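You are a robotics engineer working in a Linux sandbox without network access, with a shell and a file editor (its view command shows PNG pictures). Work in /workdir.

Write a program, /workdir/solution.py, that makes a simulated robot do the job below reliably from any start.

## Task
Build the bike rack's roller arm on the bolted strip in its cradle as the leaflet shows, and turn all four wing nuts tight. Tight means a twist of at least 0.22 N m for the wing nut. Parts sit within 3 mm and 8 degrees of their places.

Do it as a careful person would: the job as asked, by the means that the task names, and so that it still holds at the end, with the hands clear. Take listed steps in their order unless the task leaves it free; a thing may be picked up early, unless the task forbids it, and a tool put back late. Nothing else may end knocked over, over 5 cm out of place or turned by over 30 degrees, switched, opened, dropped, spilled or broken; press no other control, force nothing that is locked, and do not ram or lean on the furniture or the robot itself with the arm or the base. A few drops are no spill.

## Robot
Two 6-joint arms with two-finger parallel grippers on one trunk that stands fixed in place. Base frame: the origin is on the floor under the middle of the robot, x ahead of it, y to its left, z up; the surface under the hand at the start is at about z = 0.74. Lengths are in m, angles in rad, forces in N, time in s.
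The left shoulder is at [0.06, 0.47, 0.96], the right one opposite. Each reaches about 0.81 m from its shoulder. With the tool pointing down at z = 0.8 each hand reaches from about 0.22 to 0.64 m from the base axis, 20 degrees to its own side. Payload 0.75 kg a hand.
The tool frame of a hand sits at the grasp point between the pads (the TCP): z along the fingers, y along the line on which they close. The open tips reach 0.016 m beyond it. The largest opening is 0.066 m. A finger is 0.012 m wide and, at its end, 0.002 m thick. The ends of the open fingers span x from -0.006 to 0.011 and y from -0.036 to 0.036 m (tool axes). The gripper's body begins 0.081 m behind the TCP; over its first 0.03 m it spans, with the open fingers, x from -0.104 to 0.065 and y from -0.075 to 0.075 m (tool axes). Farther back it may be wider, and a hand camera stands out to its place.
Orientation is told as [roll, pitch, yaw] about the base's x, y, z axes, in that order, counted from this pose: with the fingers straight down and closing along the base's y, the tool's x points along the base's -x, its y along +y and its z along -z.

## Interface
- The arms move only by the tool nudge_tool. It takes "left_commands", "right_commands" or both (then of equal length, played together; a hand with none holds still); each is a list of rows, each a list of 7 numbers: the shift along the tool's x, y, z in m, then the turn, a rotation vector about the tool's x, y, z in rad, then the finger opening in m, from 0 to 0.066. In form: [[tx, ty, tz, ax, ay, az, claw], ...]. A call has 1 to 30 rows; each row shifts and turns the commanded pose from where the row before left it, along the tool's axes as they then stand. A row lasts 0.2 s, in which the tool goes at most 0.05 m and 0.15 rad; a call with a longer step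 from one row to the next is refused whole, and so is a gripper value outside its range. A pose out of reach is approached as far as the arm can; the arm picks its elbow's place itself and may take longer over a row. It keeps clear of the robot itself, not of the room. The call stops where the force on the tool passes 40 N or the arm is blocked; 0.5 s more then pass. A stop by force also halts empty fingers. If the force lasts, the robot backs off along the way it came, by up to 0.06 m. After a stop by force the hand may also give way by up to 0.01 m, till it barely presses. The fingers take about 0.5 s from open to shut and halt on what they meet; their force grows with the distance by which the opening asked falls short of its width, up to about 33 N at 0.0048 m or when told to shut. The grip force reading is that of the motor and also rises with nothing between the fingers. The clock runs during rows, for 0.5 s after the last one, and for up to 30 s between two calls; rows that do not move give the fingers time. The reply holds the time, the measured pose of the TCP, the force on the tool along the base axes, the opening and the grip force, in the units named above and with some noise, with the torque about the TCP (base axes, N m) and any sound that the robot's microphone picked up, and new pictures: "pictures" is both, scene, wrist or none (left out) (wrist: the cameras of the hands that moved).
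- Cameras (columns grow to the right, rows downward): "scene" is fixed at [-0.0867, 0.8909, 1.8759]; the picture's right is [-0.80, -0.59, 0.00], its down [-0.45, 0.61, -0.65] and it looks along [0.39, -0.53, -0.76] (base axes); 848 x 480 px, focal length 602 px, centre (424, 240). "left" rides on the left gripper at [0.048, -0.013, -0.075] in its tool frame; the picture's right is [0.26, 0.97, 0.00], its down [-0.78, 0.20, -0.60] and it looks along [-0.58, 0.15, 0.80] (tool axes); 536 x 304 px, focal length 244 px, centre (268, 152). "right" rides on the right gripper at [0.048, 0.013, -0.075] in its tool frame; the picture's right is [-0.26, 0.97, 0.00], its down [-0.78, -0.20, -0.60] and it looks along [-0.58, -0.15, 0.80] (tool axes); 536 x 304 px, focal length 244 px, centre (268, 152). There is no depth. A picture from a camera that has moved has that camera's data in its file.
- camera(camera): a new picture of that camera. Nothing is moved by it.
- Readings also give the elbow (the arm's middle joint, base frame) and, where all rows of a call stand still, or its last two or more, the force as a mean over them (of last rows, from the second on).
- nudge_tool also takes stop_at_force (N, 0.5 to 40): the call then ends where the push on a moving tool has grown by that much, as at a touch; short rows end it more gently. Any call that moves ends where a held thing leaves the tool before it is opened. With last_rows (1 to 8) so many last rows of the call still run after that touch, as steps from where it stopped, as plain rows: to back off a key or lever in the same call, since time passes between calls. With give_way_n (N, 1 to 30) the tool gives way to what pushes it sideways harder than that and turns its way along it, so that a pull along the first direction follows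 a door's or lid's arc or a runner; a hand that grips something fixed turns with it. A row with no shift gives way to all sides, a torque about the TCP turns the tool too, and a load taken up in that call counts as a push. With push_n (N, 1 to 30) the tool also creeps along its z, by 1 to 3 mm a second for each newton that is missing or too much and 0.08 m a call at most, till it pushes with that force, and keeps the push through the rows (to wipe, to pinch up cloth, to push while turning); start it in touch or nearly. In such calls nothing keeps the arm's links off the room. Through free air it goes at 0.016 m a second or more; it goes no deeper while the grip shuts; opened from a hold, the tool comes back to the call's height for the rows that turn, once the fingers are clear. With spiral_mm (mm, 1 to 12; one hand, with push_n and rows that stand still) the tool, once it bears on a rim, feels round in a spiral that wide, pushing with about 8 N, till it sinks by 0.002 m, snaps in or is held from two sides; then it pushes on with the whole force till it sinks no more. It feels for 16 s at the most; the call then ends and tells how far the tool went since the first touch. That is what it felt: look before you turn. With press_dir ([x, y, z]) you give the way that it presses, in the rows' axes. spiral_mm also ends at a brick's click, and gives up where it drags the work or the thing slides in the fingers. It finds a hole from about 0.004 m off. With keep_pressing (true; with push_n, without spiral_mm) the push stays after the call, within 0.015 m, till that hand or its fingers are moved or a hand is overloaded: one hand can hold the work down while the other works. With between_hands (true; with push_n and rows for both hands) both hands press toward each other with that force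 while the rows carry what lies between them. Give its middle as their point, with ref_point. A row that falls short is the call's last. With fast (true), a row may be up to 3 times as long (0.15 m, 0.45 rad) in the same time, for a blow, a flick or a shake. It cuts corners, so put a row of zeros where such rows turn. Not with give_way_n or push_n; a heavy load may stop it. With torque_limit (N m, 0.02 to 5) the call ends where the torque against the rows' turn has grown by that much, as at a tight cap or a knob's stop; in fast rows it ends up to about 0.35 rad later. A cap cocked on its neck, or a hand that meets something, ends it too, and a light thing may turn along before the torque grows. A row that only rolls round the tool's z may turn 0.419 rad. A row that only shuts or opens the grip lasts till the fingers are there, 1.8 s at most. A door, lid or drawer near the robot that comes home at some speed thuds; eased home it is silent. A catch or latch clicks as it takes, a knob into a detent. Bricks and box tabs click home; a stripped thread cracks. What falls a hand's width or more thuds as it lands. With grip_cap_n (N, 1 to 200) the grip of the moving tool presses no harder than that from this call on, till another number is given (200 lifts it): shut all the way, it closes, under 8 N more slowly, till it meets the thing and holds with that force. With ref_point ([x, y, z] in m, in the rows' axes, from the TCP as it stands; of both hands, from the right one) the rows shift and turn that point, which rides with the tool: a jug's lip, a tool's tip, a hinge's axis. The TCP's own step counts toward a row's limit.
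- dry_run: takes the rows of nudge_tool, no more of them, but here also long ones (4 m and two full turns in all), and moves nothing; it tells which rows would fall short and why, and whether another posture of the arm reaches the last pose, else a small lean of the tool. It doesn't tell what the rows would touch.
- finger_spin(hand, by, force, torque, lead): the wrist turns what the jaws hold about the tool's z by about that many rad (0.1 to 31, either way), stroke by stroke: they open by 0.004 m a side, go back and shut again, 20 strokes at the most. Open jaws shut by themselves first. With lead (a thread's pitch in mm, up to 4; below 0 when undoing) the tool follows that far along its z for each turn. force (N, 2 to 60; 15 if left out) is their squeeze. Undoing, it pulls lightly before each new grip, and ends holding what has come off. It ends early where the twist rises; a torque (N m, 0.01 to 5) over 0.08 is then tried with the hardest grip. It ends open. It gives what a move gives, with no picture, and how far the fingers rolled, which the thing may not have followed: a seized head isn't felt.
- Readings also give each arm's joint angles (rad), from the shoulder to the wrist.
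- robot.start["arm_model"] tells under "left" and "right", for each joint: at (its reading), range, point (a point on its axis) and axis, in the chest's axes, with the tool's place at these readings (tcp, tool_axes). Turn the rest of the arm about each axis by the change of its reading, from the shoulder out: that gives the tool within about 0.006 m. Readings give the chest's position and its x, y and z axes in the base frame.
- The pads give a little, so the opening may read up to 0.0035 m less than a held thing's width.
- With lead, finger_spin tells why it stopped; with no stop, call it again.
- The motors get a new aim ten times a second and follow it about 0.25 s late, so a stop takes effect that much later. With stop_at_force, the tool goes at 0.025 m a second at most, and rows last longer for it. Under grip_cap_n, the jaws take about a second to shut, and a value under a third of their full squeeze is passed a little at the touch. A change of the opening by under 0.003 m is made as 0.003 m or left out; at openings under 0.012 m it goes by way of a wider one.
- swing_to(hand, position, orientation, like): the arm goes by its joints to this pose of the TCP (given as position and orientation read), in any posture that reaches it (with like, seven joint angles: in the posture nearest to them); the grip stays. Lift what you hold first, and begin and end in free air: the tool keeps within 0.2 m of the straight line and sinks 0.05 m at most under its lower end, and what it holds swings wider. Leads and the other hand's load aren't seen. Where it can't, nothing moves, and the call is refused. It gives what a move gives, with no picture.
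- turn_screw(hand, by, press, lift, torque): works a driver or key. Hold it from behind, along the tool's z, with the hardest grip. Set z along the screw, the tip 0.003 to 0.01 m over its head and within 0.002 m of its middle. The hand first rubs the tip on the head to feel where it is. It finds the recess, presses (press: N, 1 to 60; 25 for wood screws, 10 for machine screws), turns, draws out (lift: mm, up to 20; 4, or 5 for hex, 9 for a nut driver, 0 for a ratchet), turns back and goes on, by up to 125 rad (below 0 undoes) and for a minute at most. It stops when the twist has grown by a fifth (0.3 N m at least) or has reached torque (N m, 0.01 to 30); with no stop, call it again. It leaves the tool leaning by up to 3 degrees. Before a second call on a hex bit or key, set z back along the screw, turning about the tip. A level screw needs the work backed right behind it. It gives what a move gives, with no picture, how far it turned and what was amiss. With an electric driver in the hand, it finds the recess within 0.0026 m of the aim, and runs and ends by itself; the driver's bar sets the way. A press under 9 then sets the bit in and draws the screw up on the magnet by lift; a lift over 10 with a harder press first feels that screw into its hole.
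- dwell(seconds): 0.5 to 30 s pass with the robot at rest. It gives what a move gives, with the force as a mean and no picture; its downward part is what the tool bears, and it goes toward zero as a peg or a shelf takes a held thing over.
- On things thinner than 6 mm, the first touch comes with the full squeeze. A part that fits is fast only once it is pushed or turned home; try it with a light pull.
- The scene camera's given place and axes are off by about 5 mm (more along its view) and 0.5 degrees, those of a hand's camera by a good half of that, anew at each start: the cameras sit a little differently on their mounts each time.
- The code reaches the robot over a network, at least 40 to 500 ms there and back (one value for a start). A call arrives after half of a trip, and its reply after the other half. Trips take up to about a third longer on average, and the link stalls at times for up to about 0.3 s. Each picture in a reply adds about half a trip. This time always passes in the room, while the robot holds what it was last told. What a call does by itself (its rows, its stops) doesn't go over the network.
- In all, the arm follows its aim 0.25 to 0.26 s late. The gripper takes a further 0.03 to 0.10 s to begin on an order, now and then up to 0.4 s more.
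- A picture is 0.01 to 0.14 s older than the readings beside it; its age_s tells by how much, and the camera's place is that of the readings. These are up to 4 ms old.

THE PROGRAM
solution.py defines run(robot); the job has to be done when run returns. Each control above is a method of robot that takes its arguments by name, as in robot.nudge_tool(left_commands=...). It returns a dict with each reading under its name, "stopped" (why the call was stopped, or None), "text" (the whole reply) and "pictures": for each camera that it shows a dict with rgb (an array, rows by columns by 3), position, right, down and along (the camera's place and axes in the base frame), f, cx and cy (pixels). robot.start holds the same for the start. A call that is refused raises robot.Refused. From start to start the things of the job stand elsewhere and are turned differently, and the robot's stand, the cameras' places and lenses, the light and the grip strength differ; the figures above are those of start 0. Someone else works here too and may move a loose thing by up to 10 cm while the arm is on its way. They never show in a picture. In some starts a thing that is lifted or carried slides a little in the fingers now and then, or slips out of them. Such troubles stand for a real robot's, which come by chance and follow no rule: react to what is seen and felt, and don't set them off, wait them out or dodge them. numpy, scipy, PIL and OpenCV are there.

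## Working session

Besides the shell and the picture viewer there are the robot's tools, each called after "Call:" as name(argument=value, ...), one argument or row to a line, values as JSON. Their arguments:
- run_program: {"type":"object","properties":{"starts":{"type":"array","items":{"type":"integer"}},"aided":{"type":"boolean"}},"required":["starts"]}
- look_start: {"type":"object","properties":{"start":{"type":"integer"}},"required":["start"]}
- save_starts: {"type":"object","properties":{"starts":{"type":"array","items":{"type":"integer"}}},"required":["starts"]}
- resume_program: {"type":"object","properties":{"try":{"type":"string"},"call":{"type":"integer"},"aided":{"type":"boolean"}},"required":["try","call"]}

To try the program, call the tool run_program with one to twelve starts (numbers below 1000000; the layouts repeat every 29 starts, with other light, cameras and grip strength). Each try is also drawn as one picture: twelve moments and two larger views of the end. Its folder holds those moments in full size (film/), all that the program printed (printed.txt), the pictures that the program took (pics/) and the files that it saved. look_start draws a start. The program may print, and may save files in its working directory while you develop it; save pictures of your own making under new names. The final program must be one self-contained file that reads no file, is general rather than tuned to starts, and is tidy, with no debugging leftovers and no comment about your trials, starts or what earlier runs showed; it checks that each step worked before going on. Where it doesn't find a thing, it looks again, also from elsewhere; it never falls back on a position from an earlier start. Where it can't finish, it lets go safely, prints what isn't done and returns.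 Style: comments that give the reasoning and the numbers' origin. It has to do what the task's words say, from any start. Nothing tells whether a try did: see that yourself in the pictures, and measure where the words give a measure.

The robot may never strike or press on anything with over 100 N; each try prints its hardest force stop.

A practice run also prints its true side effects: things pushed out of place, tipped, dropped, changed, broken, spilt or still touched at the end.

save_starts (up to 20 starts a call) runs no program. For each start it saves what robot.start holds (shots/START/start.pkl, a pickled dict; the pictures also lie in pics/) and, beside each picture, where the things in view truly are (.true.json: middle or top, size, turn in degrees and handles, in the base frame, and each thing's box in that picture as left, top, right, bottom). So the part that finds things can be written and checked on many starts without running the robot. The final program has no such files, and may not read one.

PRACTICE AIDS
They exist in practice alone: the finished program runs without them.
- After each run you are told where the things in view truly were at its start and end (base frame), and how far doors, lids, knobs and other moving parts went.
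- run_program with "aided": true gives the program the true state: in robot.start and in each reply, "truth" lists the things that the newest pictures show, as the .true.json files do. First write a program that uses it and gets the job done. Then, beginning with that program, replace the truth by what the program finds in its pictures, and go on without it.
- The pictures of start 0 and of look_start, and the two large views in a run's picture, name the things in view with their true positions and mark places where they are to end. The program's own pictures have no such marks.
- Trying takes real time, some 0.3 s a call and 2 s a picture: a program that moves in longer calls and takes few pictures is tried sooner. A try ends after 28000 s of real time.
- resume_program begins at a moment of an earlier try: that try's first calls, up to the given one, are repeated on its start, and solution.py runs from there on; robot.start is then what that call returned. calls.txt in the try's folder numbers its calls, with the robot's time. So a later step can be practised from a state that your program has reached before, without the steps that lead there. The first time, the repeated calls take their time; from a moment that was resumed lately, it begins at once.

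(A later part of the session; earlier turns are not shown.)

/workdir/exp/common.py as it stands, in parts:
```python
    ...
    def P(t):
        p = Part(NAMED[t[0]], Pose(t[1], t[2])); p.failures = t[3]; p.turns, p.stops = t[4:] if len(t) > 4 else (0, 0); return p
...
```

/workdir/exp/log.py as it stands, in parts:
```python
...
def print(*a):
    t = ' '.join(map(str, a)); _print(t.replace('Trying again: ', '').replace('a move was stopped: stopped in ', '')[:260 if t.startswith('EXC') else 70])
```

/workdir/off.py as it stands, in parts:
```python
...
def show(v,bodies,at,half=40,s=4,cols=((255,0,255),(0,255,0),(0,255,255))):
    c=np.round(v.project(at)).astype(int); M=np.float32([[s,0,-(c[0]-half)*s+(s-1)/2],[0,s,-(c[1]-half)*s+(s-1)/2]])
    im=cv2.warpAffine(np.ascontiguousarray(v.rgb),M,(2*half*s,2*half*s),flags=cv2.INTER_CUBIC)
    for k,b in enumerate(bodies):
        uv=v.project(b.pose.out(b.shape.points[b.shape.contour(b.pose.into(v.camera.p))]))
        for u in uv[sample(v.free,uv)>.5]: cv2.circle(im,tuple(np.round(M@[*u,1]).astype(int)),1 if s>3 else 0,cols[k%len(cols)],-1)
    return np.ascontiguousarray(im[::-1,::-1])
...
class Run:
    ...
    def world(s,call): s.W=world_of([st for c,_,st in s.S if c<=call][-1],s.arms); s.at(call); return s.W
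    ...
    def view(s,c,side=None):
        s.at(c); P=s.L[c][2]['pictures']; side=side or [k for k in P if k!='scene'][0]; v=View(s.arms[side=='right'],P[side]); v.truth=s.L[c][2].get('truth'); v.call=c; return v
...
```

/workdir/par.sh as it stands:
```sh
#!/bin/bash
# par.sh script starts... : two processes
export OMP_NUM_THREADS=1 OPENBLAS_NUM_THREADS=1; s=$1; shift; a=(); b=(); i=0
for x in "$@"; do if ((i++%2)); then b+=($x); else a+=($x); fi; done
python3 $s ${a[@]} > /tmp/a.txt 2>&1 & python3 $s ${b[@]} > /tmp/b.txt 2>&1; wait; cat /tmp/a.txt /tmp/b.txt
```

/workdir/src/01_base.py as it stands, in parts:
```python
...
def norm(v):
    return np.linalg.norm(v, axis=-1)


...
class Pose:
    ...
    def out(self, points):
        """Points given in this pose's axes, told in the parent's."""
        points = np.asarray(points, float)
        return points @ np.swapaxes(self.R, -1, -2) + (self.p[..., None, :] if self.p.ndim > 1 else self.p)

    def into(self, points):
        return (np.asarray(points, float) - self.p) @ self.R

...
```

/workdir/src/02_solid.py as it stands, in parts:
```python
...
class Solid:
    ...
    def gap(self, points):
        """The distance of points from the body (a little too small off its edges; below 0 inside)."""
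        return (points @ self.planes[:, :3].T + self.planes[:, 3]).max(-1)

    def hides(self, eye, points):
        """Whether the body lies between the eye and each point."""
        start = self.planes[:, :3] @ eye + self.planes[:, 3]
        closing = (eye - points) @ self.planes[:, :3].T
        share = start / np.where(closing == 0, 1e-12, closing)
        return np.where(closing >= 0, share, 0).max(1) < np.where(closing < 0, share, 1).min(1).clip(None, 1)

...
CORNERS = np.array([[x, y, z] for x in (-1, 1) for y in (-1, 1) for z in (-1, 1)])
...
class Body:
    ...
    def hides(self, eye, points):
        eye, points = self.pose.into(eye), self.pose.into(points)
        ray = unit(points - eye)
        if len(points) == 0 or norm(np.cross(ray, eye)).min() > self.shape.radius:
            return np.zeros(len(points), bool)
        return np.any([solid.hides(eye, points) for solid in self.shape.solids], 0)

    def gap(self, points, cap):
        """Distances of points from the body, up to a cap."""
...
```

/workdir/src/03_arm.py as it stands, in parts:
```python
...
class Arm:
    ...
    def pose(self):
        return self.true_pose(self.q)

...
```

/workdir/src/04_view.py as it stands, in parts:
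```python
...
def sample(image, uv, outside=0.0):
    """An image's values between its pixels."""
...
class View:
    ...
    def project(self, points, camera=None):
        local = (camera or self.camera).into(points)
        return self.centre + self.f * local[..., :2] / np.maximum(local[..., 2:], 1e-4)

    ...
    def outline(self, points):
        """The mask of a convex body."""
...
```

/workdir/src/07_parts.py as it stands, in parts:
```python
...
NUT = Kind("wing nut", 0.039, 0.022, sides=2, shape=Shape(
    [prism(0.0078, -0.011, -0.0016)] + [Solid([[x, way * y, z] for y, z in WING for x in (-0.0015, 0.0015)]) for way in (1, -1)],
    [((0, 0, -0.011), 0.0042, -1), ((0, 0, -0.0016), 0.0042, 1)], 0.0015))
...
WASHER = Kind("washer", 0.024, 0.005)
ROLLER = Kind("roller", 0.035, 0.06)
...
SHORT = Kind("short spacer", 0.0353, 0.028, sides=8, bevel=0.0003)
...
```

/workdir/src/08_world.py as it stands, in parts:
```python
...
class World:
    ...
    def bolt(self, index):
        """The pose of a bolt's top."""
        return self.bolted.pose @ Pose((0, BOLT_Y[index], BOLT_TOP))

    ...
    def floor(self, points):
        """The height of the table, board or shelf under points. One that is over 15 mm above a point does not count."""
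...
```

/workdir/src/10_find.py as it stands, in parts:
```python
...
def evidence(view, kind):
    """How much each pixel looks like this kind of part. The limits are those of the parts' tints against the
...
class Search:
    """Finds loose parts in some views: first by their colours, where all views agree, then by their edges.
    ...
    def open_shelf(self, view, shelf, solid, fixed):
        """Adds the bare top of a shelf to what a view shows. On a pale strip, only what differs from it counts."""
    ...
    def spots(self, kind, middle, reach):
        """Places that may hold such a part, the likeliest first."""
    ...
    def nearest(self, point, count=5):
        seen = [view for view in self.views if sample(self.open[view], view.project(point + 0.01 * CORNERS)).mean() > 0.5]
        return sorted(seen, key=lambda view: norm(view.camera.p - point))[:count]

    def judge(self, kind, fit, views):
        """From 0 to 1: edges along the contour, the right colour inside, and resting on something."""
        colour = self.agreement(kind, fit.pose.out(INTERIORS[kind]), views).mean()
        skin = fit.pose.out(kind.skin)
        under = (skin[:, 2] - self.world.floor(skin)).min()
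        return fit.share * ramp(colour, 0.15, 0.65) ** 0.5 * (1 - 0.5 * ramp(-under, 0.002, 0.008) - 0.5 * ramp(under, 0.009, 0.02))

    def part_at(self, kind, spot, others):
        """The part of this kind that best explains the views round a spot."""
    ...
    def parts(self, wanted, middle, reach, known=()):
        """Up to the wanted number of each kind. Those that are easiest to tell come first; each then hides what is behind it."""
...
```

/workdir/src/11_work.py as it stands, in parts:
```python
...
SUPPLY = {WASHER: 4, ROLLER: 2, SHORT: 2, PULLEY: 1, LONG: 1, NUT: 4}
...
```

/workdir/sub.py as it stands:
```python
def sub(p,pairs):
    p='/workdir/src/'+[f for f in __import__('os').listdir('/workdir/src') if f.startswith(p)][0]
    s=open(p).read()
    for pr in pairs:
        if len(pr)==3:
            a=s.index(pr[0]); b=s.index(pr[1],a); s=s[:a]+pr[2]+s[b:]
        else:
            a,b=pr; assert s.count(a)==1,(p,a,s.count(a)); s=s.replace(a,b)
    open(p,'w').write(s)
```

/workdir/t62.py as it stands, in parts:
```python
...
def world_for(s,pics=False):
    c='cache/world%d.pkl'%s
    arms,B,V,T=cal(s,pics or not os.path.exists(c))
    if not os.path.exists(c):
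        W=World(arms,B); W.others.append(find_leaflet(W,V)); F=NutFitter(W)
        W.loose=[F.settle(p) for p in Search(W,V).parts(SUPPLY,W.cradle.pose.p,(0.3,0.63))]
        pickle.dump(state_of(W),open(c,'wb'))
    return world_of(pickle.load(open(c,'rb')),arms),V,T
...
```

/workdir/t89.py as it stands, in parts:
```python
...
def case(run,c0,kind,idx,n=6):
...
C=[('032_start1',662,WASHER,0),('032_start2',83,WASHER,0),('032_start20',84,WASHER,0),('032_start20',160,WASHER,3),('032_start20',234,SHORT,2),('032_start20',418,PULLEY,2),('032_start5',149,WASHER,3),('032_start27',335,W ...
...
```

```bash
cd /workdir; cat > t91.py <<'E'
from t89 import *
ims=[]
for k,at,raised in ((1,(.474,.416,.76),0),(6,(.531,-.349,.782),1),(7,(.405,.327,.85),1),(9,(.525,-.022,.758),0)):
    R,W,V,new=case(*C[k]); at=np.array(at); kind=C[k][2]
    for p in new: W.loose.remove(p)
    S=Search(W,V,raised); sp=S.spots(kind,W.bolt(C[k][3]).p,(.15,.15)); print(' spots',sp.round(3).tolist()[:5],'floor',W.floor(sp[:5]) if len(sp) else '')
    for s in sp[:3]:
        p=S.part_at(kind,s,W.loose); print('   ',len(S.nearest(s)),p and (p.pose.p,p.pose.z,p.score),[round(q.gap(s[None],1)[0],3) for q in W.loose if q.gap(s[None],1)[0]<.01])
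    row=[]
    for v in V[:6]:
        rgb=v.rgb; v.rgb=np.dstack([np.uint8(255*(S.evidence(v,kind)*S.open[v]*.8+.2*S.open[v]))]*3); row.append(show(v,[],at,half=45,s=2)); v.rgb=rgb
    ims.append(np.hstack(row))
cv2.imwrite('pics/v.png',np.vstack(ims)[...,::-1])
E
python3 t91.py | cut -c1-250
```

```text
032_start2 83 washer true [0.502, 0.321, 0.905] 1 found [] 
 spots [[0.412, 0.427, 0.757], [0.476, 0.415, 0.757]] floor [0.749 0.749]
    3 (array([0.4111, 0.4331, 0.758 ]), array([-0.0868,  0.0036,  0.9962]), np.float64(0.5401955580220913)) [np.float64(0.001)]
    5 (array([0.4758, 0.4109, 0.7598]), array([-0.0196, -0.9997,  0.0111]), np.float64(0.48236263547399905)) [np.float64(0.001)]
032_start5 149 washer true [0.547, -0.296, 0.906] 1 found [(array([ 0.524, -0.349,  0.792]), 90, np.float64(0.34))] plan -2.4 
 spots [[0.532, -0.348, 0.792]] floor [0.78]
    1 (array([ 0.5242, -0.3495,  0.7913]), array([0.4258, 0.9046, 0.0198]), np.float64(0.3368674952743705)) []
032_start27 335 washer true [0.405, 0.327, 0.85] 0 found [] 
 spots [[0.384, 0.171, 0.772], [0.408, 0.323, 0.859], [0.416, 0.343, 0.796]] floor [0.76   0.8467 0.783 ]
    0 None []
    1 (array([0.4032, 0.3266, 0.8507]), array([-0.0086, -0.2232,  0.9747]), np.float64(0.15925126612240934)) []
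    2 (array([0.4117, 0.3415, 0.794 ]), array([0.3558, 0.9127, 0.2012]), np.float64(0.20976483651645755)) []
032_start1 381 pulley true [0.525, -0.022, 0.758] 29 found [(array([ 0.518, -0.023,  0.774]), 29, np.float64(0.38))] plan 13.6 drag [  0. -40.   0.]
 spots [[0.526, -0.02, 0.757]] floor [0.74]
    0 None []
```

View /workdir/pics/v.png

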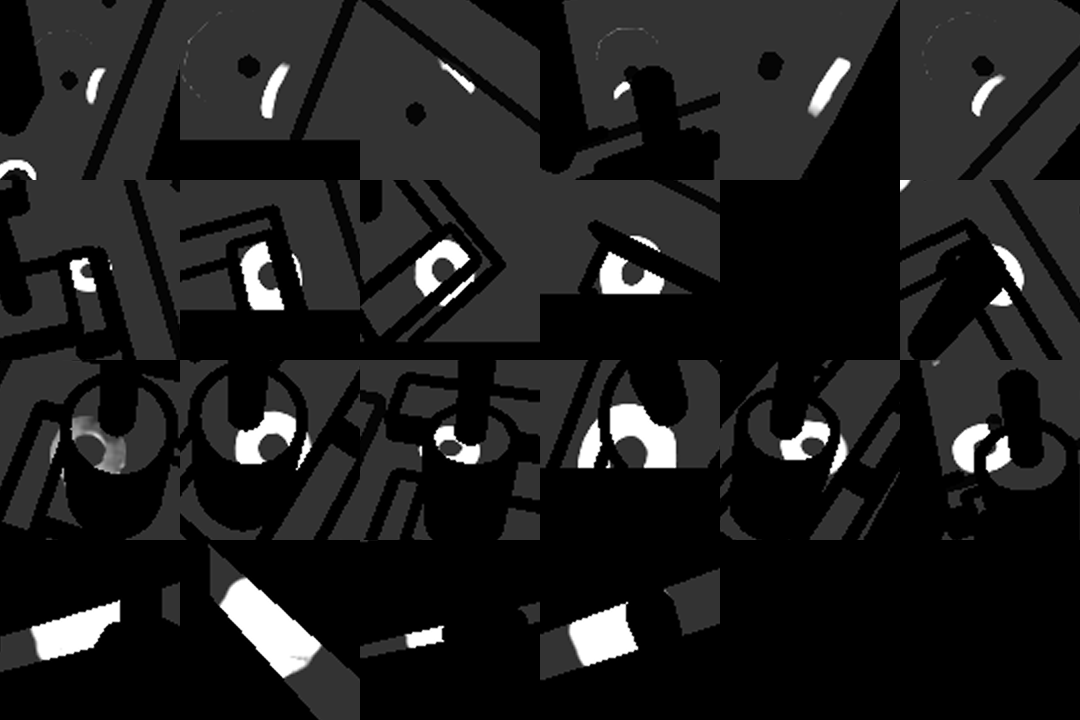

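```bash
cd /workdir; python3 - <<'E'
from sub import sub
sub('10',[('    def nearest(','    def judge(','''    def nearest(self, point, count=5):
        """The nearest views that show a place well or, failing two of those, at all."""
        shown = {view: sample(self.open[view], view.project(point + 0.01 * CORNERS)).mean() for view in self.views}
        least = 0.5 if sum(share > 0.5 for share in shown.values()) > 1 else 0.2
        return sorted((view for view in self.views if shown[view] > least), key=lambda view: norm(view.camera.p - point))[:count]

''')])
E
python3 t91.py | cut -c1-250
```

```text
032_start2 83 washer true [0.502, 0.321, 0.905] 1 found [(array([0.439, 0.171, 0.765]), 17, np.float64(0.31))] plan 9.0 drag [-40.   0.   0.]
 spots [[0.412, 0.427, 0.757], [0.476, 0.415, 0.757]] floor [0.749 0.749]
    3 (array([0.4111, 0.4331, 0.758 ]), array([-0.0868,  0.0036,  0.9962]), np.float64(0.5401955580220913)) [np.float64(0.001)]
    5 (array([0.4758, 0.4109, 0.7598]), array([-0.0196, -0.9997,  0.0111]), np.float64(0.48236263547399905)) [np.float64(0.001)]
032_start5 149 washer true [0.547, -0.296, 0.906] 1 found [(array([ 0.528, -0.348,  0.782]), 0, np.float64(0.84))] plan -2.4 
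 spots [[0.532, -0.348, 0.792]] floor [0.78]
    4 (array([ 0.5285, -0.3484,  0.7824]), array([-0.0501, -0.0336,  0.9982]), np.float64(0.8374108089067944)) []
032_start27 335 washer true [0.405, 0.327, 0.85] 0 found [(array([0.403, 0.327, 0.849]), 0, np.float64(0.76))] plan -2.6 
 spots [[0.384, 0.171, 0.772], [0.408, 0.323, 0.859], [0.416, 0.343, 0.796]] floor [0.76   0.8467 0.783 ]
    2 (array([0.3813, 0.1652, 0.7712]), array([ 0.9986, -0.0456, -0.0276]), np.float64(0.4858429189909804)) []
    5 (array([0.4035, 0.3266, 0.8499]), array([-0.0102, -0.0224,  0.9997]), np.float64(0.7595842974832382)) []
    2 (array([0.4117, 0.3415, 0.794 ]), array([0.3558, 0.9127, 0.2012]), np.float64(0.20976483651645755)) []
032_start1 381 pulley true [0.525, -0.022, 0.758] 29 found [(array([ 0.528, -0.02 ,  0.758]), 28, np.float64(0.69))] plan 13.9 drag [  0. -40.   0.]
 spots [[0.526, -0.02, 0.757]] floor [0.74]
    4 (array([ 0.528 , -0.0198,  0.7571]), array([ 0.4663, -0.0057,  0.8846]), np.float64(0.6908332770347012)) []
```

```bash
cd /workdir; cat > t92.py <<'E'
from t89 import *
ims=[]
for k,at in ((1,(.439,.171,.765)),(7,(.3813,.1652,.7712))):
    R,W,V,new=case(*C[k]); at=np.array(at); kind=C[k][2]
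    S=Search(W,V,True); V=S.nearest(at)[:3]; row=[]
    for v in V:
        row.append(show(v,[],at,half=45,s=2))
        rgb=v.rgb; v.rgb=np.dstack([np.uint8(255*(S.evidence(v,kind)*S.open[v]*.8+.2*S.open[v]))]*3); row.append(show(v,[],at,half=45,s=2)); v.rgb=rgb
    ims.append(np.hstack(row+[0*row[0]]*(6-len(row))))
cv2.imwrite('pics/v.png',np.vstack(ims)[...,::-1])
E
python3 t92.py >/dev/null
```

```text
(no output)
```

View /workdir/pics/v.png

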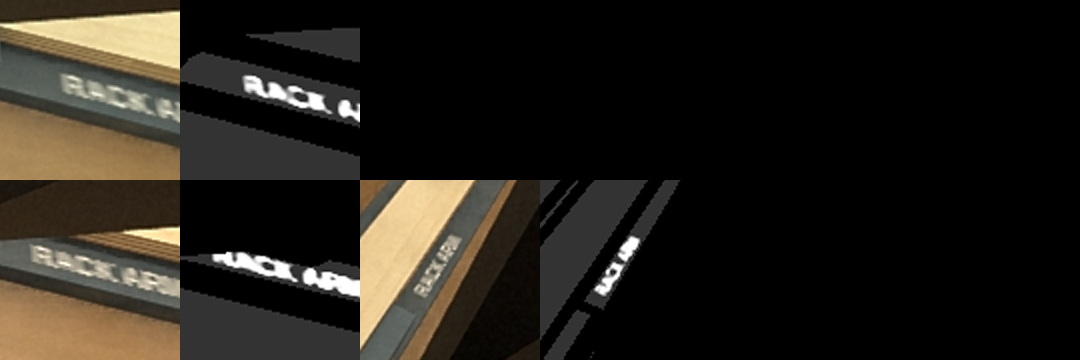

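```bash
cd /workdir; cat > t93.py <<'E'
from t62 import *
ims=[]
for s in (2,27,5):
    W,V,T=world_for(s,True)
    g=np.stack(np.meshgrid(np.arange(-.045,.045,.0007),np.arange(.3,-.3,-.0007),.76,indexing='ij'),-1)[:,:,0]; P=W.cradle.pose.out(g.reshape(-1,3)).reshape(g.shape)
    tot=np.zeros(g.shape); wt=np.zeros(g.shape[:2])
    for v in V:
        uv=v.project(P); w=sample(v.free,uv)*~W.bolted.hides(v.camera.p,P.reshape(-1,3)).reshape(wt.shape)/norm(P-v.camera.p)**6
        tot+=sample(v.rgb.astype(np.float32),uv)*w[...,None]; wt+=w
    ims.append(np.uint8(tot/(wt[...,None]+1e-9))[::-1])
    b=(ims[-1][::-1,:,2]>125)&(g[...,0]<-.021)&(g[...,0]>-.0365); print(s,np.percentile(g[b][:,:2],[1,99],axis=0).T)
cv2.imwrite('pics/v.png',np.vstack(ims)[...,::-1])
E
python3 t93.py
```

```text
2 [[-0.0331 -0.0247]
 [ 0.0382  0.1012]]
27 [[-0.0331 -0.0254]
 [ 0.0375  0.1012]]
5 [[-0.0332 -0.0254]
 [ 0.0375  0.1012]]
```

View /workdir/pics/v.png

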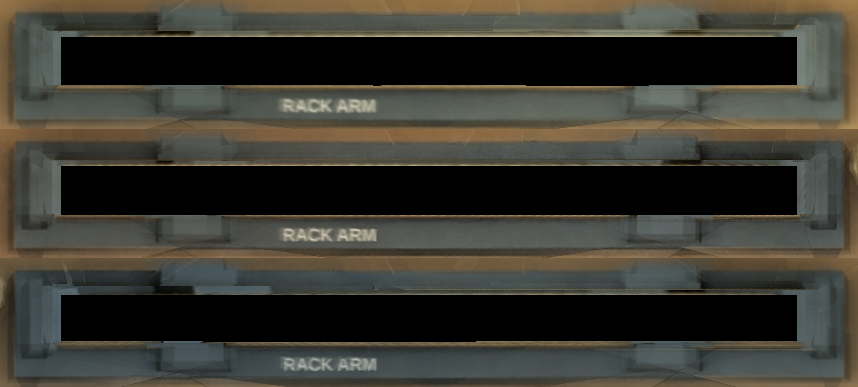

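```bash
cd /workdir; python3 - <<'E'
from sub import sub
sub('10',[('''                self.open_shelf(view, shelf, solid, fixed)
''','''                self.open_shelf(view, shelf, solid, fixed)
            self.open[view][view.outline(world.cradle.pose.out(LETTERING))] = 0
'''),('''SURE_NUT =''','''LETTERING = [(x, y, 0.76) for x in (-0.037, -0.021) for y in (0.032, 0.107)]        # white on the cradle, like a washer or a nut
SURE_NUT =''')])
E
cat > t94.py <<'E'
# false positives of the raised search in survey views and in real views round the built work
from t62 import *
for s in map(int,sys.argv[1:]):
    W,V,T=world_for(s,True); out=[]
    for sub_ in (V[18:21],V[27:30],V):
        S=Search(W,sub_,True)
        for kind in (WASHER,NUT,SHORT,ROLLER):
            out+=[(len(sub_),kind.name,W.cradle.pose.into(p.pose.p).round(3).tolist(),round(p.score,2)) for p in S.parts(dict.fromkeys(SUPPLY,0)|{kind:1},W.cradle.pose.p,(.2,.33),W.loose)]
    print(s,out,flush=True)
E
time ./par.sh t94.py 0 1 2 3 4 5 6 7 8 9 | sed 's/np.float64//g' | cut -c1-400
```

```text
0 []
2 []
4 []
6 [(3, 'wing nut', [-0.036, 0.24, 0.769], (0.31))]
8 []
1 []
3 [(3, 'wing nut', [-0.033, 0.238, 0.768], (0.3)), (30, 'wing nut', [-0.032, -0.124, 0.766], (0.3))]
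5 [(3, 'short spacer', [0.014, 0.299, 0.778], (0.57))]
7 []
9 [(3, 'wing nut', [-0.032, 0.115, 0.766], (0.35))]
real	4m32.621s
user	8m20.360s
sys	0m19.325s
```

```bash
cd /workdir; ls; wc -l src/*.py exp/*.py; cat b.sh
```

```text
__pycache__
b.sh
bak
cache
d.py
dev.py
exp
mont.py
off.py
par.sh
pics
runs
shots
solution.py
src
start0
sub.py
t10.py
t11.py
t12.py
t13.py
t14.py
t15.py
t16.py
t17.py
t18.py
t19.py
t20.py
t21.py
t22.py
t23.py
t24.py
t25.py
t26.py
t27.py
t28.py
t29.py
t30.py
t31.py
t32.py
t33.py
t34.py
t35.py
t36.py
t37.py
t38.py
t39.py
t40.py
t41.py
t42.py
t43.py
t44.py
t45.py
t46.py
t47.py
t48.py
t49.py
t50.py
t51.py
t52.py
t53.py
t54.py
t55.py
t56.py
t57.py
t58.py
t59.py
t60.py
t61.py
t62.py
t63.py
t64.py
t65.py
t66.py
t67.py
t68.py
t69.py
t70.py
t71.py
t72.py
t73.py
t74.py
t75.py
t76.py
t77.py
t78.py
t79.py
t8.py
t80.py
t81.py
t82.py
t83.py
t84.py
t85.py
t86.py
t87.py
t88.py
t89.py
t9.py
t90.py
t91.py
t92.py
t93.py
t94.py
   123 src/01_base.py
   113 src/02_solid.py
   265 src/03_arm.py
   125 src/04_view.py
   301 src/05_bench.py
   106 src/06_fit.py
   104 src/07_parts.py
   162 src/08_world.py
   298 src/09_plan.py
   237 src/10_find.py
   518 src/11_work.py
   166 src/12_strip.py
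   169 src/13_nuts.py
    50 src/14_run.py
    40 exp/base.py
    25 exp/common.py
    86 exp/common_old.py
    26 exp/e1.py
    11 exp/e10.py
     7 exp/e11.py
    11 exp/e12.py
     3 exp/e13.py
    11 exp/e14.py
     7 exp/e15.py
    17 exp/e16.py
     7 exp/e17.py
    23 exp/e18.py
    20 exp/e19.py
    22 exp/e2.py
    25 exp/e3.py
    11 exp/e4.py
    18 exp/e5.py
    12 exp/e6.py
    18 exp/e7.py
     6 exp/e8.py
    16 exp/e9.py
     1 exp/full.py
    30 exp/log.py
  3190 total
#!/bin/bash
cat src/*.py exp/log.py exp/common.py exp/$1.py > solution.py && python3 -m py_compile solution.py && echo built $1
```

```bash
cd /workdir; cat src/01_base.py src/02_solid.py src/03_arm.py
```

```text
"""Builds the bike rack's roller arm on the bolted strip and tightens its four wing nuts."""
import contextlib
import functools

import cv2
import numpy as np
from scipy.optimize import least_squares, minimize
from scipy.spatial import ConvexHull
from scipy.spatial.transform import Rotation

UP = np.array([0.0, 0.0, 1.0])
TOOL_DOWN = np.diag([-1.0, 1.0, -1.0])      # the tool's axes at zero roll, pitch and yaw
OPEN = 0.066
EMPTY = 0.0008                              # shut fingers read less than this with nothing between them


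class Trouble(Exception):
    """A step did not work; the text says what was seen or felt."""


# ---------------------------------------------------------------- geometry

def norm(v):
    return np.linalg.norm(v, axis=-1)


def unit(v):
    v = np.asarray(v, float)
    return v / (norm(v)[..., None] + 1e-12)


def dot(a, b):
    return (np.asarray(a) * b).sum(-1)


def angle_between(a, b):
    return np.arccos(np.clip(dot(unit(a), unit(b)), -1, 1))


def wrap(angle, period=2 * np.pi):
    return (angle + period / 2) % period - period / 2


def heading(angle):
    """The level unit vector(s) at this angle from the base's x."""
    angle = np.asarray(angle, float)
    return np.stack([np.cos(angle), np.sin(angle), 0 * angle], -1)


def turn(vector):
    """Rotation matrices from rotation vectors."""
    vector = np.array(vector, float)
    return Rotation.from_rotvec(vector.reshape(-1, 3)).as_matrix().reshape(vector.shape + (3,))


def turn_vector(matrix):
    return Rotation.from_matrix(matrix.reshape(-1, 3, 3)).as_rotvec().reshape(matrix.shape[:-1])


def about(axis, angle):
    """Rotation matrices about the x (0), y (1) or z (2) axis."""
    angle = np.asarray(angle, float)
    i, j = (axis + 1) % 3, (axis + 2) % 3
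    m = np.zeros(angle.shape + (3, 3))
    m[..., axis, axis] = 1
    m[..., i, i] = m[..., j, j] = np.cos(angle)
    m[..., j, i] = np.sin(angle)
    m[..., i, j] = -np.sin(angle)
    return m


def axes(z, y):
    """Right-handed axes with this z, and y as near to the given one as can be."""
    z = unit(z)
    x = unit(np.cross(y, z))
    return np.stack(np.broadcast_arrays(x, np.cross(z, x), z), -1)


def apply(matrix, vector):
    return (matrix @ np.asarray(vector, float)[..., None])[..., 0]


class Pose:
    """A place p and axes R (columns); both may carry leading array dimensions."""

    def __init__(self, p=(0.0, 0.0, 0.0), R=np.eye(3)):
        self.p, self.R = np.array(p, float), np.array(R, float)

    def __matmul__(self, other):
        return Pose(self.p + apply(self.R, other.p), self.R @ other.R)

    def __getitem__(self, index):
        shape = np.broadcast_shapes(self.p.shape[:-1], self.R.shape[:-2])
        return Pose(np.broadcast_to(self.p, shape + (3,))[index], np.broadcast_to(self.R, shape + (3, 3))[index])

    def inv(self):
        back = np.swapaxes(self.R, -1, -2)
        return Pose(-apply(back, self.p), back)

    def out(self, points):
        """Points given in this pose's axes, told in the parent's."""
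        points = np.asarray(points, float)
        return points @ np.swapaxes(self.R, -1, -2) + (self.p[..., None, :] if self.p.ndim > 1 else self.p)

    def into(self, points):
        return (np.asarray(points, float) - self.p) @ self.R

    def shifted(self, shift):
        return Pose(self.p + shift, self.R)

    def turned(self, vector, pivot=None):
        """Turned by a rotation vector of the parent's axes about a point (its own place if none)."""
        pivot = self.p if pivot is None else np.asarray(pivot, float)
        matrix = turn(vector)
        return Pose(pivot + apply(matrix, self.p - pivot), matrix @ self.R)

    def toward(self, other, share):
        share = np.asarray(share, float)[..., None]
        return Pose(self.p + share * (other.p - self.p), turn(share * turn_vector(other.R @ self.R.T)) @ self.R)

    @property
    def z(self):
        return self.R[..., 2]


# ---------------------------------------------------------------- shapes

class Solid:
    """A convex body: its faces' planes (outward normal and offset) and its edges."""

    def __init__(self, corners):
        self.corners = np.array(corners, float)
        hull = ConvexHull(self.corners)
        self.planes, face = np.unique(np.round(hull.equations, 6) + 0.0, axis=0, return_inverse=True)
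        face = face.ravel()
        own, skipped = np.nonzero(face[:, None] < face[hull.neighbors])
        self.edges = self.corners[np.c_[hull.simplices[own, (skipped + 1) % 3], hull.simplices[own, (skipped + 2) % 3]]]
        self.edge_normals = self.planes[np.c_[face[own], face[hull.neighbors[own, skipped]]], :3]

    def gap(self, points):
        """The distance of points from the body (a little too small off its edges; below 0 inside)."""
        return (points @ self.planes[:, :3].T + self.planes[:, 3]).max(-1)

    def hides(self, eye, points):
        """Whether the body lies between the eye and each point."""
        start = self.planes[:, :3] @ eye + self.planes[:, 3]
        closing = (eye - points) @ self.planes[:, :3].T
        share = start / np.where(closing == 0, 1e-12, closing)
        return np.where(closing >= 0, share, 0).max(1) < np.where(closing < 0, share, 1).min(1).clip(None, 1)

    def along_edges(self, spacing):
        """Points along all edges, with each one's edge."""
        counts = np.maximum(np.round(norm(self.edges[:, 1] - self.edges[:, 0]) / spacing), 1).astype(int)
        edge = np.repeat(np.arange(len(counts)), counts)
        share = np.concatenate([(np.arange(n) + 0.5) / n for n in counts])[:, None]
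        return self.edges[edge, 0] * (1 - share) + self.edges[edge, 1] * share, edge

    def skin(self, spacing):
        """Points all over the surface."""
        low, high = self.corners.min(0), self.corners.max(0)
        grid = np.stack(np.meshgrid(*[np.linspace(a, b, int((b - a) / spacing) + 2) for a, b in zip(low, high)]), -1).reshape(-1, 3)
        depth = grid @ self.planes[:, :3].T + self.planes[:, 3]
        on_faces = grid - depth.max(1, keepdims=True) * self.planes[depth.argmax(1), :3]
        on_faces = on_faces[(np.abs(depth.max(1)) < spacing / 2) & (self.gap(on_faces) < 1e-5)]
        points = np.vstack([self.corners, self.along_edges(spacing)[0], on_faces])
        return points[np.unique(np.round(points / (0.7 * spacing)), axis=0, return_index=True)[1]]




def box(x, y, z):
    """A box from its three ranges."""
    return Solid([[a, b, c] for a in x for b in y for c in z])


def prism(radius, foot, top, sides=24, at=(0.0, 0.0)):
    """An upright prism. With many sides it stands for a cylinder; otherwise `radius` is that of its flats."""
    ring = heading((np.arange(sides) + 0.5) * 2 * np.pi / sides) * radius / np.cos(np.pi / sides) ** (1 if sides < 12 else 0.5)
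    return Solid(np.vstack([ring + [*at, foot], ring + [*at, top]]))


class Shape:
    """Convex solids, and the mouths of holes (middle, radius, +1 facing up or -1 down), with points on all their edges."""

    def __init__(self, solids, holes=(), spacing=0.002, within=np.inf):
        self.solids, rows = list(solids), []
        for solid, step in zip(solids, np.broadcast_to(spacing, len(solids))):
            points, edge = solid.along_edges(step)
            rows.append(np.dstack([points, unit(solid.edges[edge, 1] - solid.edges[edge, 0]),
                                   solid.edge_normals[edge, 0], solid.edge_normals[edge, 1]]))
        ring = heading(np.arange(16) * np.pi / 8)
        for middle, radius, facing in holes:
            rows.append(np.dstack([middle + radius * ring, np.cross(UP, ring)] + 2 * [0 * ring + facing * UP]))
        rows = np.vstack(rows)
        self.points, self.along, self.normal_a, self.normal_b = np.moveaxis(rows[norm(rows[..., 0]) < within], -1, 0)
        cosine = dot(self.normal_a, self.normal_b)
        self.hole = cosine > 0.9999
        self.sharp = self.hole | (cosine < 0.5)
        self.corners = np.vstack([solid.corners for solid in self.solids])
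        self.radius = norm(self.corners).max()

    def contour(self, eye):
        """The edge points that show from an eye: outlines, and sharp edges between two faces in view."""
        sight = unit(eye - self.points)
        a, b = dot(sight, self.normal_a), dot(sight, self.normal_b)
        shown = np.flatnonzero(((a > 0) != (b > 0)) | (self.sharp & (np.minimum(a, b) > 0.15)))
        if len(self.solids) > 1:
            lifted = self.points[shown] + 0.0002 * (self.normal_a + self.normal_b)[shown]
            shown = shown[~np.any([solid.hides(eye, lifted) for solid in self.solids], 0)]
        return shown


class Body:
    """A shape at a pose."""

    def __init__(self, shape, pose):
        self.shape, self.pose = shape, pose

    def hides(self, eye, points):
        eye, points = self.pose.into(eye), self.pose.into(points)
        ray = unit(points - eye)
        if len(points) == 0 or norm(np.cross(ray, eye)).min() > self.shape.radius:
            return np.zeros(len(points), bool)
        return np.any([solid.hides(eye, points) for solid in self.shape.solids], 0)

    def gap(self, points, cap):
        """Distances of points from the body, up to a cap."""
        gap = np.full(len(points), float(cap))
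        corners = self.pose.out(self.shape.corners)
        near = np.flatnonzero(points[:, 2] < corners[:, 2].max() + cap)
        near = near[((points[near] > corners.min(0) - cap) & (points[near] < corners.max(0) + cap)).all(1)]
        local = self.pose.into(points[near])
        for solid in self.shape.solids if len(near) else ():
            gap[near] = np.minimum(gap[near], solid.gap(local))
        return gap


# ---------------------------------------------------------------- the arms

LINK_TO_TOOL = np.array([[0.0, 0, 1], [0, 1, 0], [-1, 0, 0]])
# Joints: azimuth, shoulder, elbow, forearm roll, wrist pitch, spin. Plans keep inside these limits:
# the arm model's ranges less a margin, the elbow short of straight, the wrist off its singular pose.
JOINT_LOW = np.array([-2.0, -1.1, 0.52, -2.2, 0.25, -2.85])
JOINT_HIGH = np.array([2.0, 1.17, 2.85, 2.2, 2.1, 2.85])
# A joint stands still until its motor's torque passes its friction. FRICTION (N m) is a little less
# than that torque as the readings show it; the shoulder's grows with the wrist's reach (N m per m,
# sinking and rising). GIVE (rad per N m) is the lag of a joint behind its aim.
FRICTION = np.array([0.2, 0.0, 0.7, 0.06, 0.15, 0.025])
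SHOULDER_FRICTION = (2.0, 4.3)
GIVE = np.array([0.004, 0.007, 0.004, 0.02, 0.012, 0.035])
# What the motors' readings don't show, with its expected size: joint offsets (6), sag of shoulder,
# elbow, forearm roll and wrist per metre of lever (4), the shoulder's place (3), and the camera's
# turn (3) and shift (3) on its mount.
ERROR_SIZE = np.array([0.03, 0.03, 0.03, 0.07, 0.07, 0.08, 0.02, 0.02, 0.08, 0.08,
                       0.002, 0.001, 0.005, 0.005, 0.005, 0.005, 0.0022, 0.0018, 0.003])


def joint_room(q):
    return np.minimum(q - JOINT_LOW, JOINT_HIGH - q).min(-1)


class Arm:
    """One arm: its kinematics, its latest readings, and moves to true (calibrated) tool poses."""

    def __init__(self, robot, side):
        self.robot, self.side = robot, side
        self.sign = 1 if side == "left" else -1
        model = robot.start["arm_model"][side]
        point = np.array(model["point"])
        self.shoulder = point[1] + robot.start["chest position"]
        upper = point[3] - point[1]
        self.upper, self.fore = norm(upper), norm(point[5] - point[3])
        self.hand = norm(model["tcp"] - point[5])
        self.bend = np.arctan2(np.copysign(norm(upper[:2]), upper[0]), upper[2]) - model["at"][1]
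        self.error = np.zeros(len(ERROR_SIZE))
        self.opening = OPEN
        self.held = None                # the part in the fingers, with its pose in the tool's axes
        self.read(robot.start)
        self.mount = self.reading.inv() @ camera_pose(robot.start["pictures"][side])

    def chain(self, q):
        """The tool's pose, and each joint's axis and a point on it."""
        azimuth, lift, elbow, roll, pitch, spin = np.moveaxis(q, -1, 0)
        base = about(2, azimuth)
        fore = base @ about(1, lift + elbow - np.pi / 2)
        rolled = fore @ about(0, roll)
        hand = rolled @ about(1, pitch)
        mid = self.shoulder + self.upper * (base @ about(1, lift + self.bend))[..., 2]
        wrist = mid + self.fore * fore[..., 0]
        tool = Pose(wrist + self.hand * hand[..., 0], hand @ about(0, spin) @ LINK_TO_TOOL)
        top = 0 * mid + self.shoulder
        return (tool, np.stack([base[..., 2], base[..., 1], base[..., 1], fore[..., 0], rolled[..., 1], hand[..., 0]], -2),
                np.stack([top, top, mid, wrist, wrist, wrist], -2))

    def forward(self, q):
        return self.chain(q)[0]

    def inverse(self, pose):
        """Joint angles with the elbow up; a pose out of reach gives a straight elbow."""
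        w = pose.p - self.hand * pose.z - self.shoulder
        far, azimuth = norm(w), np.arctan2(w[..., 1], w[..., 0])
        fold = np.arccos(np.clip((far ** 2 - self.upper ** 2 - self.fore ** 2) / (2 * self.upper * self.fore), -1, 1))
        lift = (np.arctan2(norm(w[..., :2]), w[..., 2]) - self.bend
                - np.arctan2(self.fore * np.sin(fold), self.upper + self.fore * np.cos(fold)))
        elbow = fold + self.bend
        fore = about(2, azimuth) @ about(1, lift + elbow - np.pi / 2)
        m = np.swapaxes(fore, -1, -2) @ pose.R @ LINK_TO_TOOL.T
        return np.stack([azimuth, lift, elbow, np.arctan2(m[..., 1, 0], -m[..., 2, 0]),
                         np.arccos(np.clip(m[..., 0, 0], -1, 1)), np.arctan2(m[..., 0, 1], m[..., 0, 2])], -1)

    def joint_error(self, q, error):
        tool, axis, point = self.chain(q)
        # The weight of the hand acts about 0.12 m behind the TCP.
        lever = dot(np.cross((tool.p - 0.12 * tool.z)[..., None, :] - point, -UP), axis)
        sag = lever[..., 1:5] * error[..., 6:10]
        return error[..., :6] + np.pad(sag, [(0, 0)] * (sag.ndim - 1) + [(1, 1)])

    def true_pose(self, q, error=None):
        """Where the tool really is when the motors read q."""
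        error = self.error if error is None else error
        return self.forward(q + self.joint_error(q, error)).shifted(error[..., 10:13])

    def true_mount(self, error=None):
        error = self.error if error is None else error
        return Pose(self.mount.p + error[..., 16:19], self.mount.R @ turn(error[..., 13:16]))

    def motors_for(self, pose):
        q = self.inverse(pose.shifted(-self.error[10:13]))
        return q - self.joint_error(q, self.error)

    def room(self, pose):
        """How far (rad) the nearest joint is inside its limits at this pose; below 0: out of reach."""
        return joint_room(self.inverse(pose) - self.error[:6])

    def read(self, reply):
        get = lambda name: np.array(reply[f"{self.side}_{name}"], float)
        self.reply = reply
        self.reading = Pose(get("position"), Rotation.from_euler("xyz", get("orientation")).as_matrix() @ TOOL_DOWN)
        self.q = self.inverse(self.reading)
        self.force, self.torque = get("force"), get("wrist_torque")
        self.width, self.squeeze = float(get("width")), float(get("grasp_force"))
        return reply

    @property
    def pose(self):
        return self.true_pose(self.q)

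    def motor_torques(self):
        """The torque left in each motor beyond the weight: the force reading belongs to the three
        joints that carry the wrist, the torque reading to the wrist's own."""
        _, axis, point = self.chain(self.q)
        return np.r_[np.cross(axis[:3], point[3] - point[:3]) @ self.force, axis[3:] @ self.torque]

    def aims(self, path):
        """Aims for a path of motor angles: each joint is led by what its friction takes up."""
        held, lead, last, out = self.motor_torques(), np.zeros(6), self.q, []
        for q in path:
            way, friction = np.sign(q - last), FRICTION.copy()
            reach = norm(self.chain(q)[2][3, :2] - self.shoulder[:2])
            friction[1] = reach * SHOULDER_FRICTION[int(way[1] < 0)]
            moves = np.abs(q - last) > 0.001
            lead = np.where(moves, way * GIVE * np.maximum(friction + way * held, 0), lead)
            last = np.where(moves, q, last)
            out.append(q + lead)
        return self.forward(np.array(out))

    def rows_to(self, aims):
        rows, last = [], self.reading
        for k in range(len(aims.p)):
            step = last.inv() @ aims[k]
            count = int(max(norm(step.p) / 0.048, norm(turn_vector(step.R)) / 0.145)) + 1
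            for i in range(count):
                small = Pose().toward(step, i / count).inv() @ Pose().toward(step, (i + 1) / count)
                rows.append([*small.p, *turn_vector(small.R), self.opening])
            last = aims[k]
        return rows

    def still(self, count):
        return [[0.0] * 6 + [self.opening]] * count

    def send(self, rows, **options):
        return play({self: rows}, **options)

    def holds(self):
        """Whether the fingers still have their part. After a stop, they need a moment to tell."""
        if self.held:
            with contextlib.suppress(Trouble):
                self.send(self.still(5))
        return self.held is not None

    def joint_path(self, start, end):
        dense = self.forward(start + np.linspace(0, 1, 11)[:, None] * (end - start))
        span = max(norm(np.diff(dense.p, axis=0)).max() / 0.04,
                   norm(turn_vector(dense.R[1:] @ np.swapaxes(dense.R[:-1], 1, 2))).max() / 0.13)
        count = int(10 * span) + 1
        return start + np.arange(1, count + 1)[:, None] / count * (end - start)

    def follow(self, path):
        self.send(self.rows_to(self.aims(path)))

    def swing(self, goal):
        """A move straight in the joints, which never runs into a joint's limit on the way."""
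        self.follow(self.joint_path(self.q, self.motors_for(goal)))


def play(rows, may_stop=False, **options):
    """Plays each arm's rows, 30 to a call. A stop is trouble unless it is expected; then it is told."""
    count = max(map(len, rows.values()))
    for k in range(0, count, 30):
        commands = {arm.side + "_commands": np.array(own + arm.still(count - len(own)))[k:k + 30].tolist() for arm, own in rows.items()}
        reply = next(iter(rows)).robot.nudge_tool(**commands, **options)
        for arm in rows:
            arm.read(reply)
        for arm in rows:
            if arm.held and arm.width < EMPTY:
                lost, arm.held = arm.held, None
                raise Trouble(f"the {lost.kind.name} has slipped out of the {arm.side} hand")
        if reply["stopped"] and not may_stop:
            raise Trouble(f"a move was stopped: {reply['stopped']}")
        if reply["stopped"]:
            break
    return reply["stopped"]


class Hands:
    """Fine moves of one hand, or of both with one thing between them. Goals are lists of poses, one for each hand."""

    def __init__(self, *arms):
        self.arms = arms

    @property
    def poses(self):
        return [arm.pose for arm in self.arms]

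    def grip(self, opening, force=200):
        for arm in self.arms:
            arm.opening = float(opening)
        play({arm: arm.still(1) for arm in self.arms}, grip_cap_n=force)

    def tied(self, goals, turn_too=False):
        """Two hands on one thing can't change their distance or turn on their own, and must not keep trying to."""
        if len(self.arms) == 1 or self.arms[0].held is None:
            return goals
        (a, b), apart = self.poses, goals[0].p - goals[1].p
        stretch = (norm(apart) - norm(a.p - b.p)) * unit(apart) / 2
        return [Pose(goal.p + way * stretch, goal.R if turn_too else pose.R) for goal, pose, way in zip(goals, (a, b), (-1, 1))]

    def follow(self, paths):
        play({arm: arm.rows_to(arm.aims(arm.motors_for(path))) for arm, path in zip(self.arms, paths)})

    def line(self, goals, step=0.025):
        """A straight move, `step` metres to a row."""
        pairs = list(zip(self.poses, self.tied(goals, turn_too=True)))
        count = 1 + int(max(max(norm(goal.p - here.p) / step, norm(turn_vector(goal.R @ here.R.T)) / 0.11) for here, goal in pairs))
        self.follow([here.toward(goal, np.arange(1, count + 1) / count) for here, goal in pairs])

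    def shift(self, shift, step=0.025):
        self.line([pose.shifted(shift) for pose in self.poses], step)

    def creep(self, goals, ways):
        """Comes up to the goals along `ways` in ever shorter steps, each of which also corrects the error across. It never
        goes back: joints that keep their direction follow within 0.6 mm, whereas one that reverses lags by millimetres."""
        ways = np.broadcast_to(ways, (len(goals), 3))
        for _ in range(5):
            aims = self.tied(goals)
            ahead = dot([aim.p - pose.p for aim, pose in zip(aims, self.poses)], ways).max()
            if ahead < 0.0015:
                break
            self.line([aim.shifted(-way * (0.4 * ahead if ahead > 0.005 else 0)) for aim, way in zip(aims, ways)], 0.008)

    def press(self, distance, starts=None, step=0.002):
        """Sinks in one slow stroke, from the start poses if they are given, and tells how far each hand fell short.
        The soft arm presses with about 0.6 N for each millimetre of that."""
        starts = self.tied(starts or self.poses)
        drops = np.linspace(0, distance, int(distance / step) + 2)[1:, None] * UP
        self.follow([start.shifted(-drops) for start in starts])
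        return np.array([pose.p[2] - start.p[2] + distance for pose, start in zip(self.poses, starts)])

    def touch_down(self):
        """Feels for the table up to 3 mm below. In free air, the joints' friction reads as up to 5 N.
        It then only eases the motors: a step back up would make the hand jump."""
        arm = self.arms[0]
        for _ in range(2):
            if arm.force[2] < 7:
                self.press(0.0015)
        if arm.force[2] > 9:
            arm.send(arm.rows_to(arm.forward(arm.q + 0.4 * GIVE * arm.motor_torques())[None]))

    def lower(self, distance):
        """Sinks in several strokes, until it is there or held up."""
        starts, count = self.poses, int(distance / 0.016) + 1
        for k in range(count):
            short = self.press(distance / count, [start.shifted(-k * distance / count * UP) for start in starts], 0.006)
            if short.max() > 0.005:
                break
        return short + (count - 1 - k) * distance / count


def camera_pose(picture):
    return Pose(picture["position"], axes(picture["along"], picture["down"]))
```

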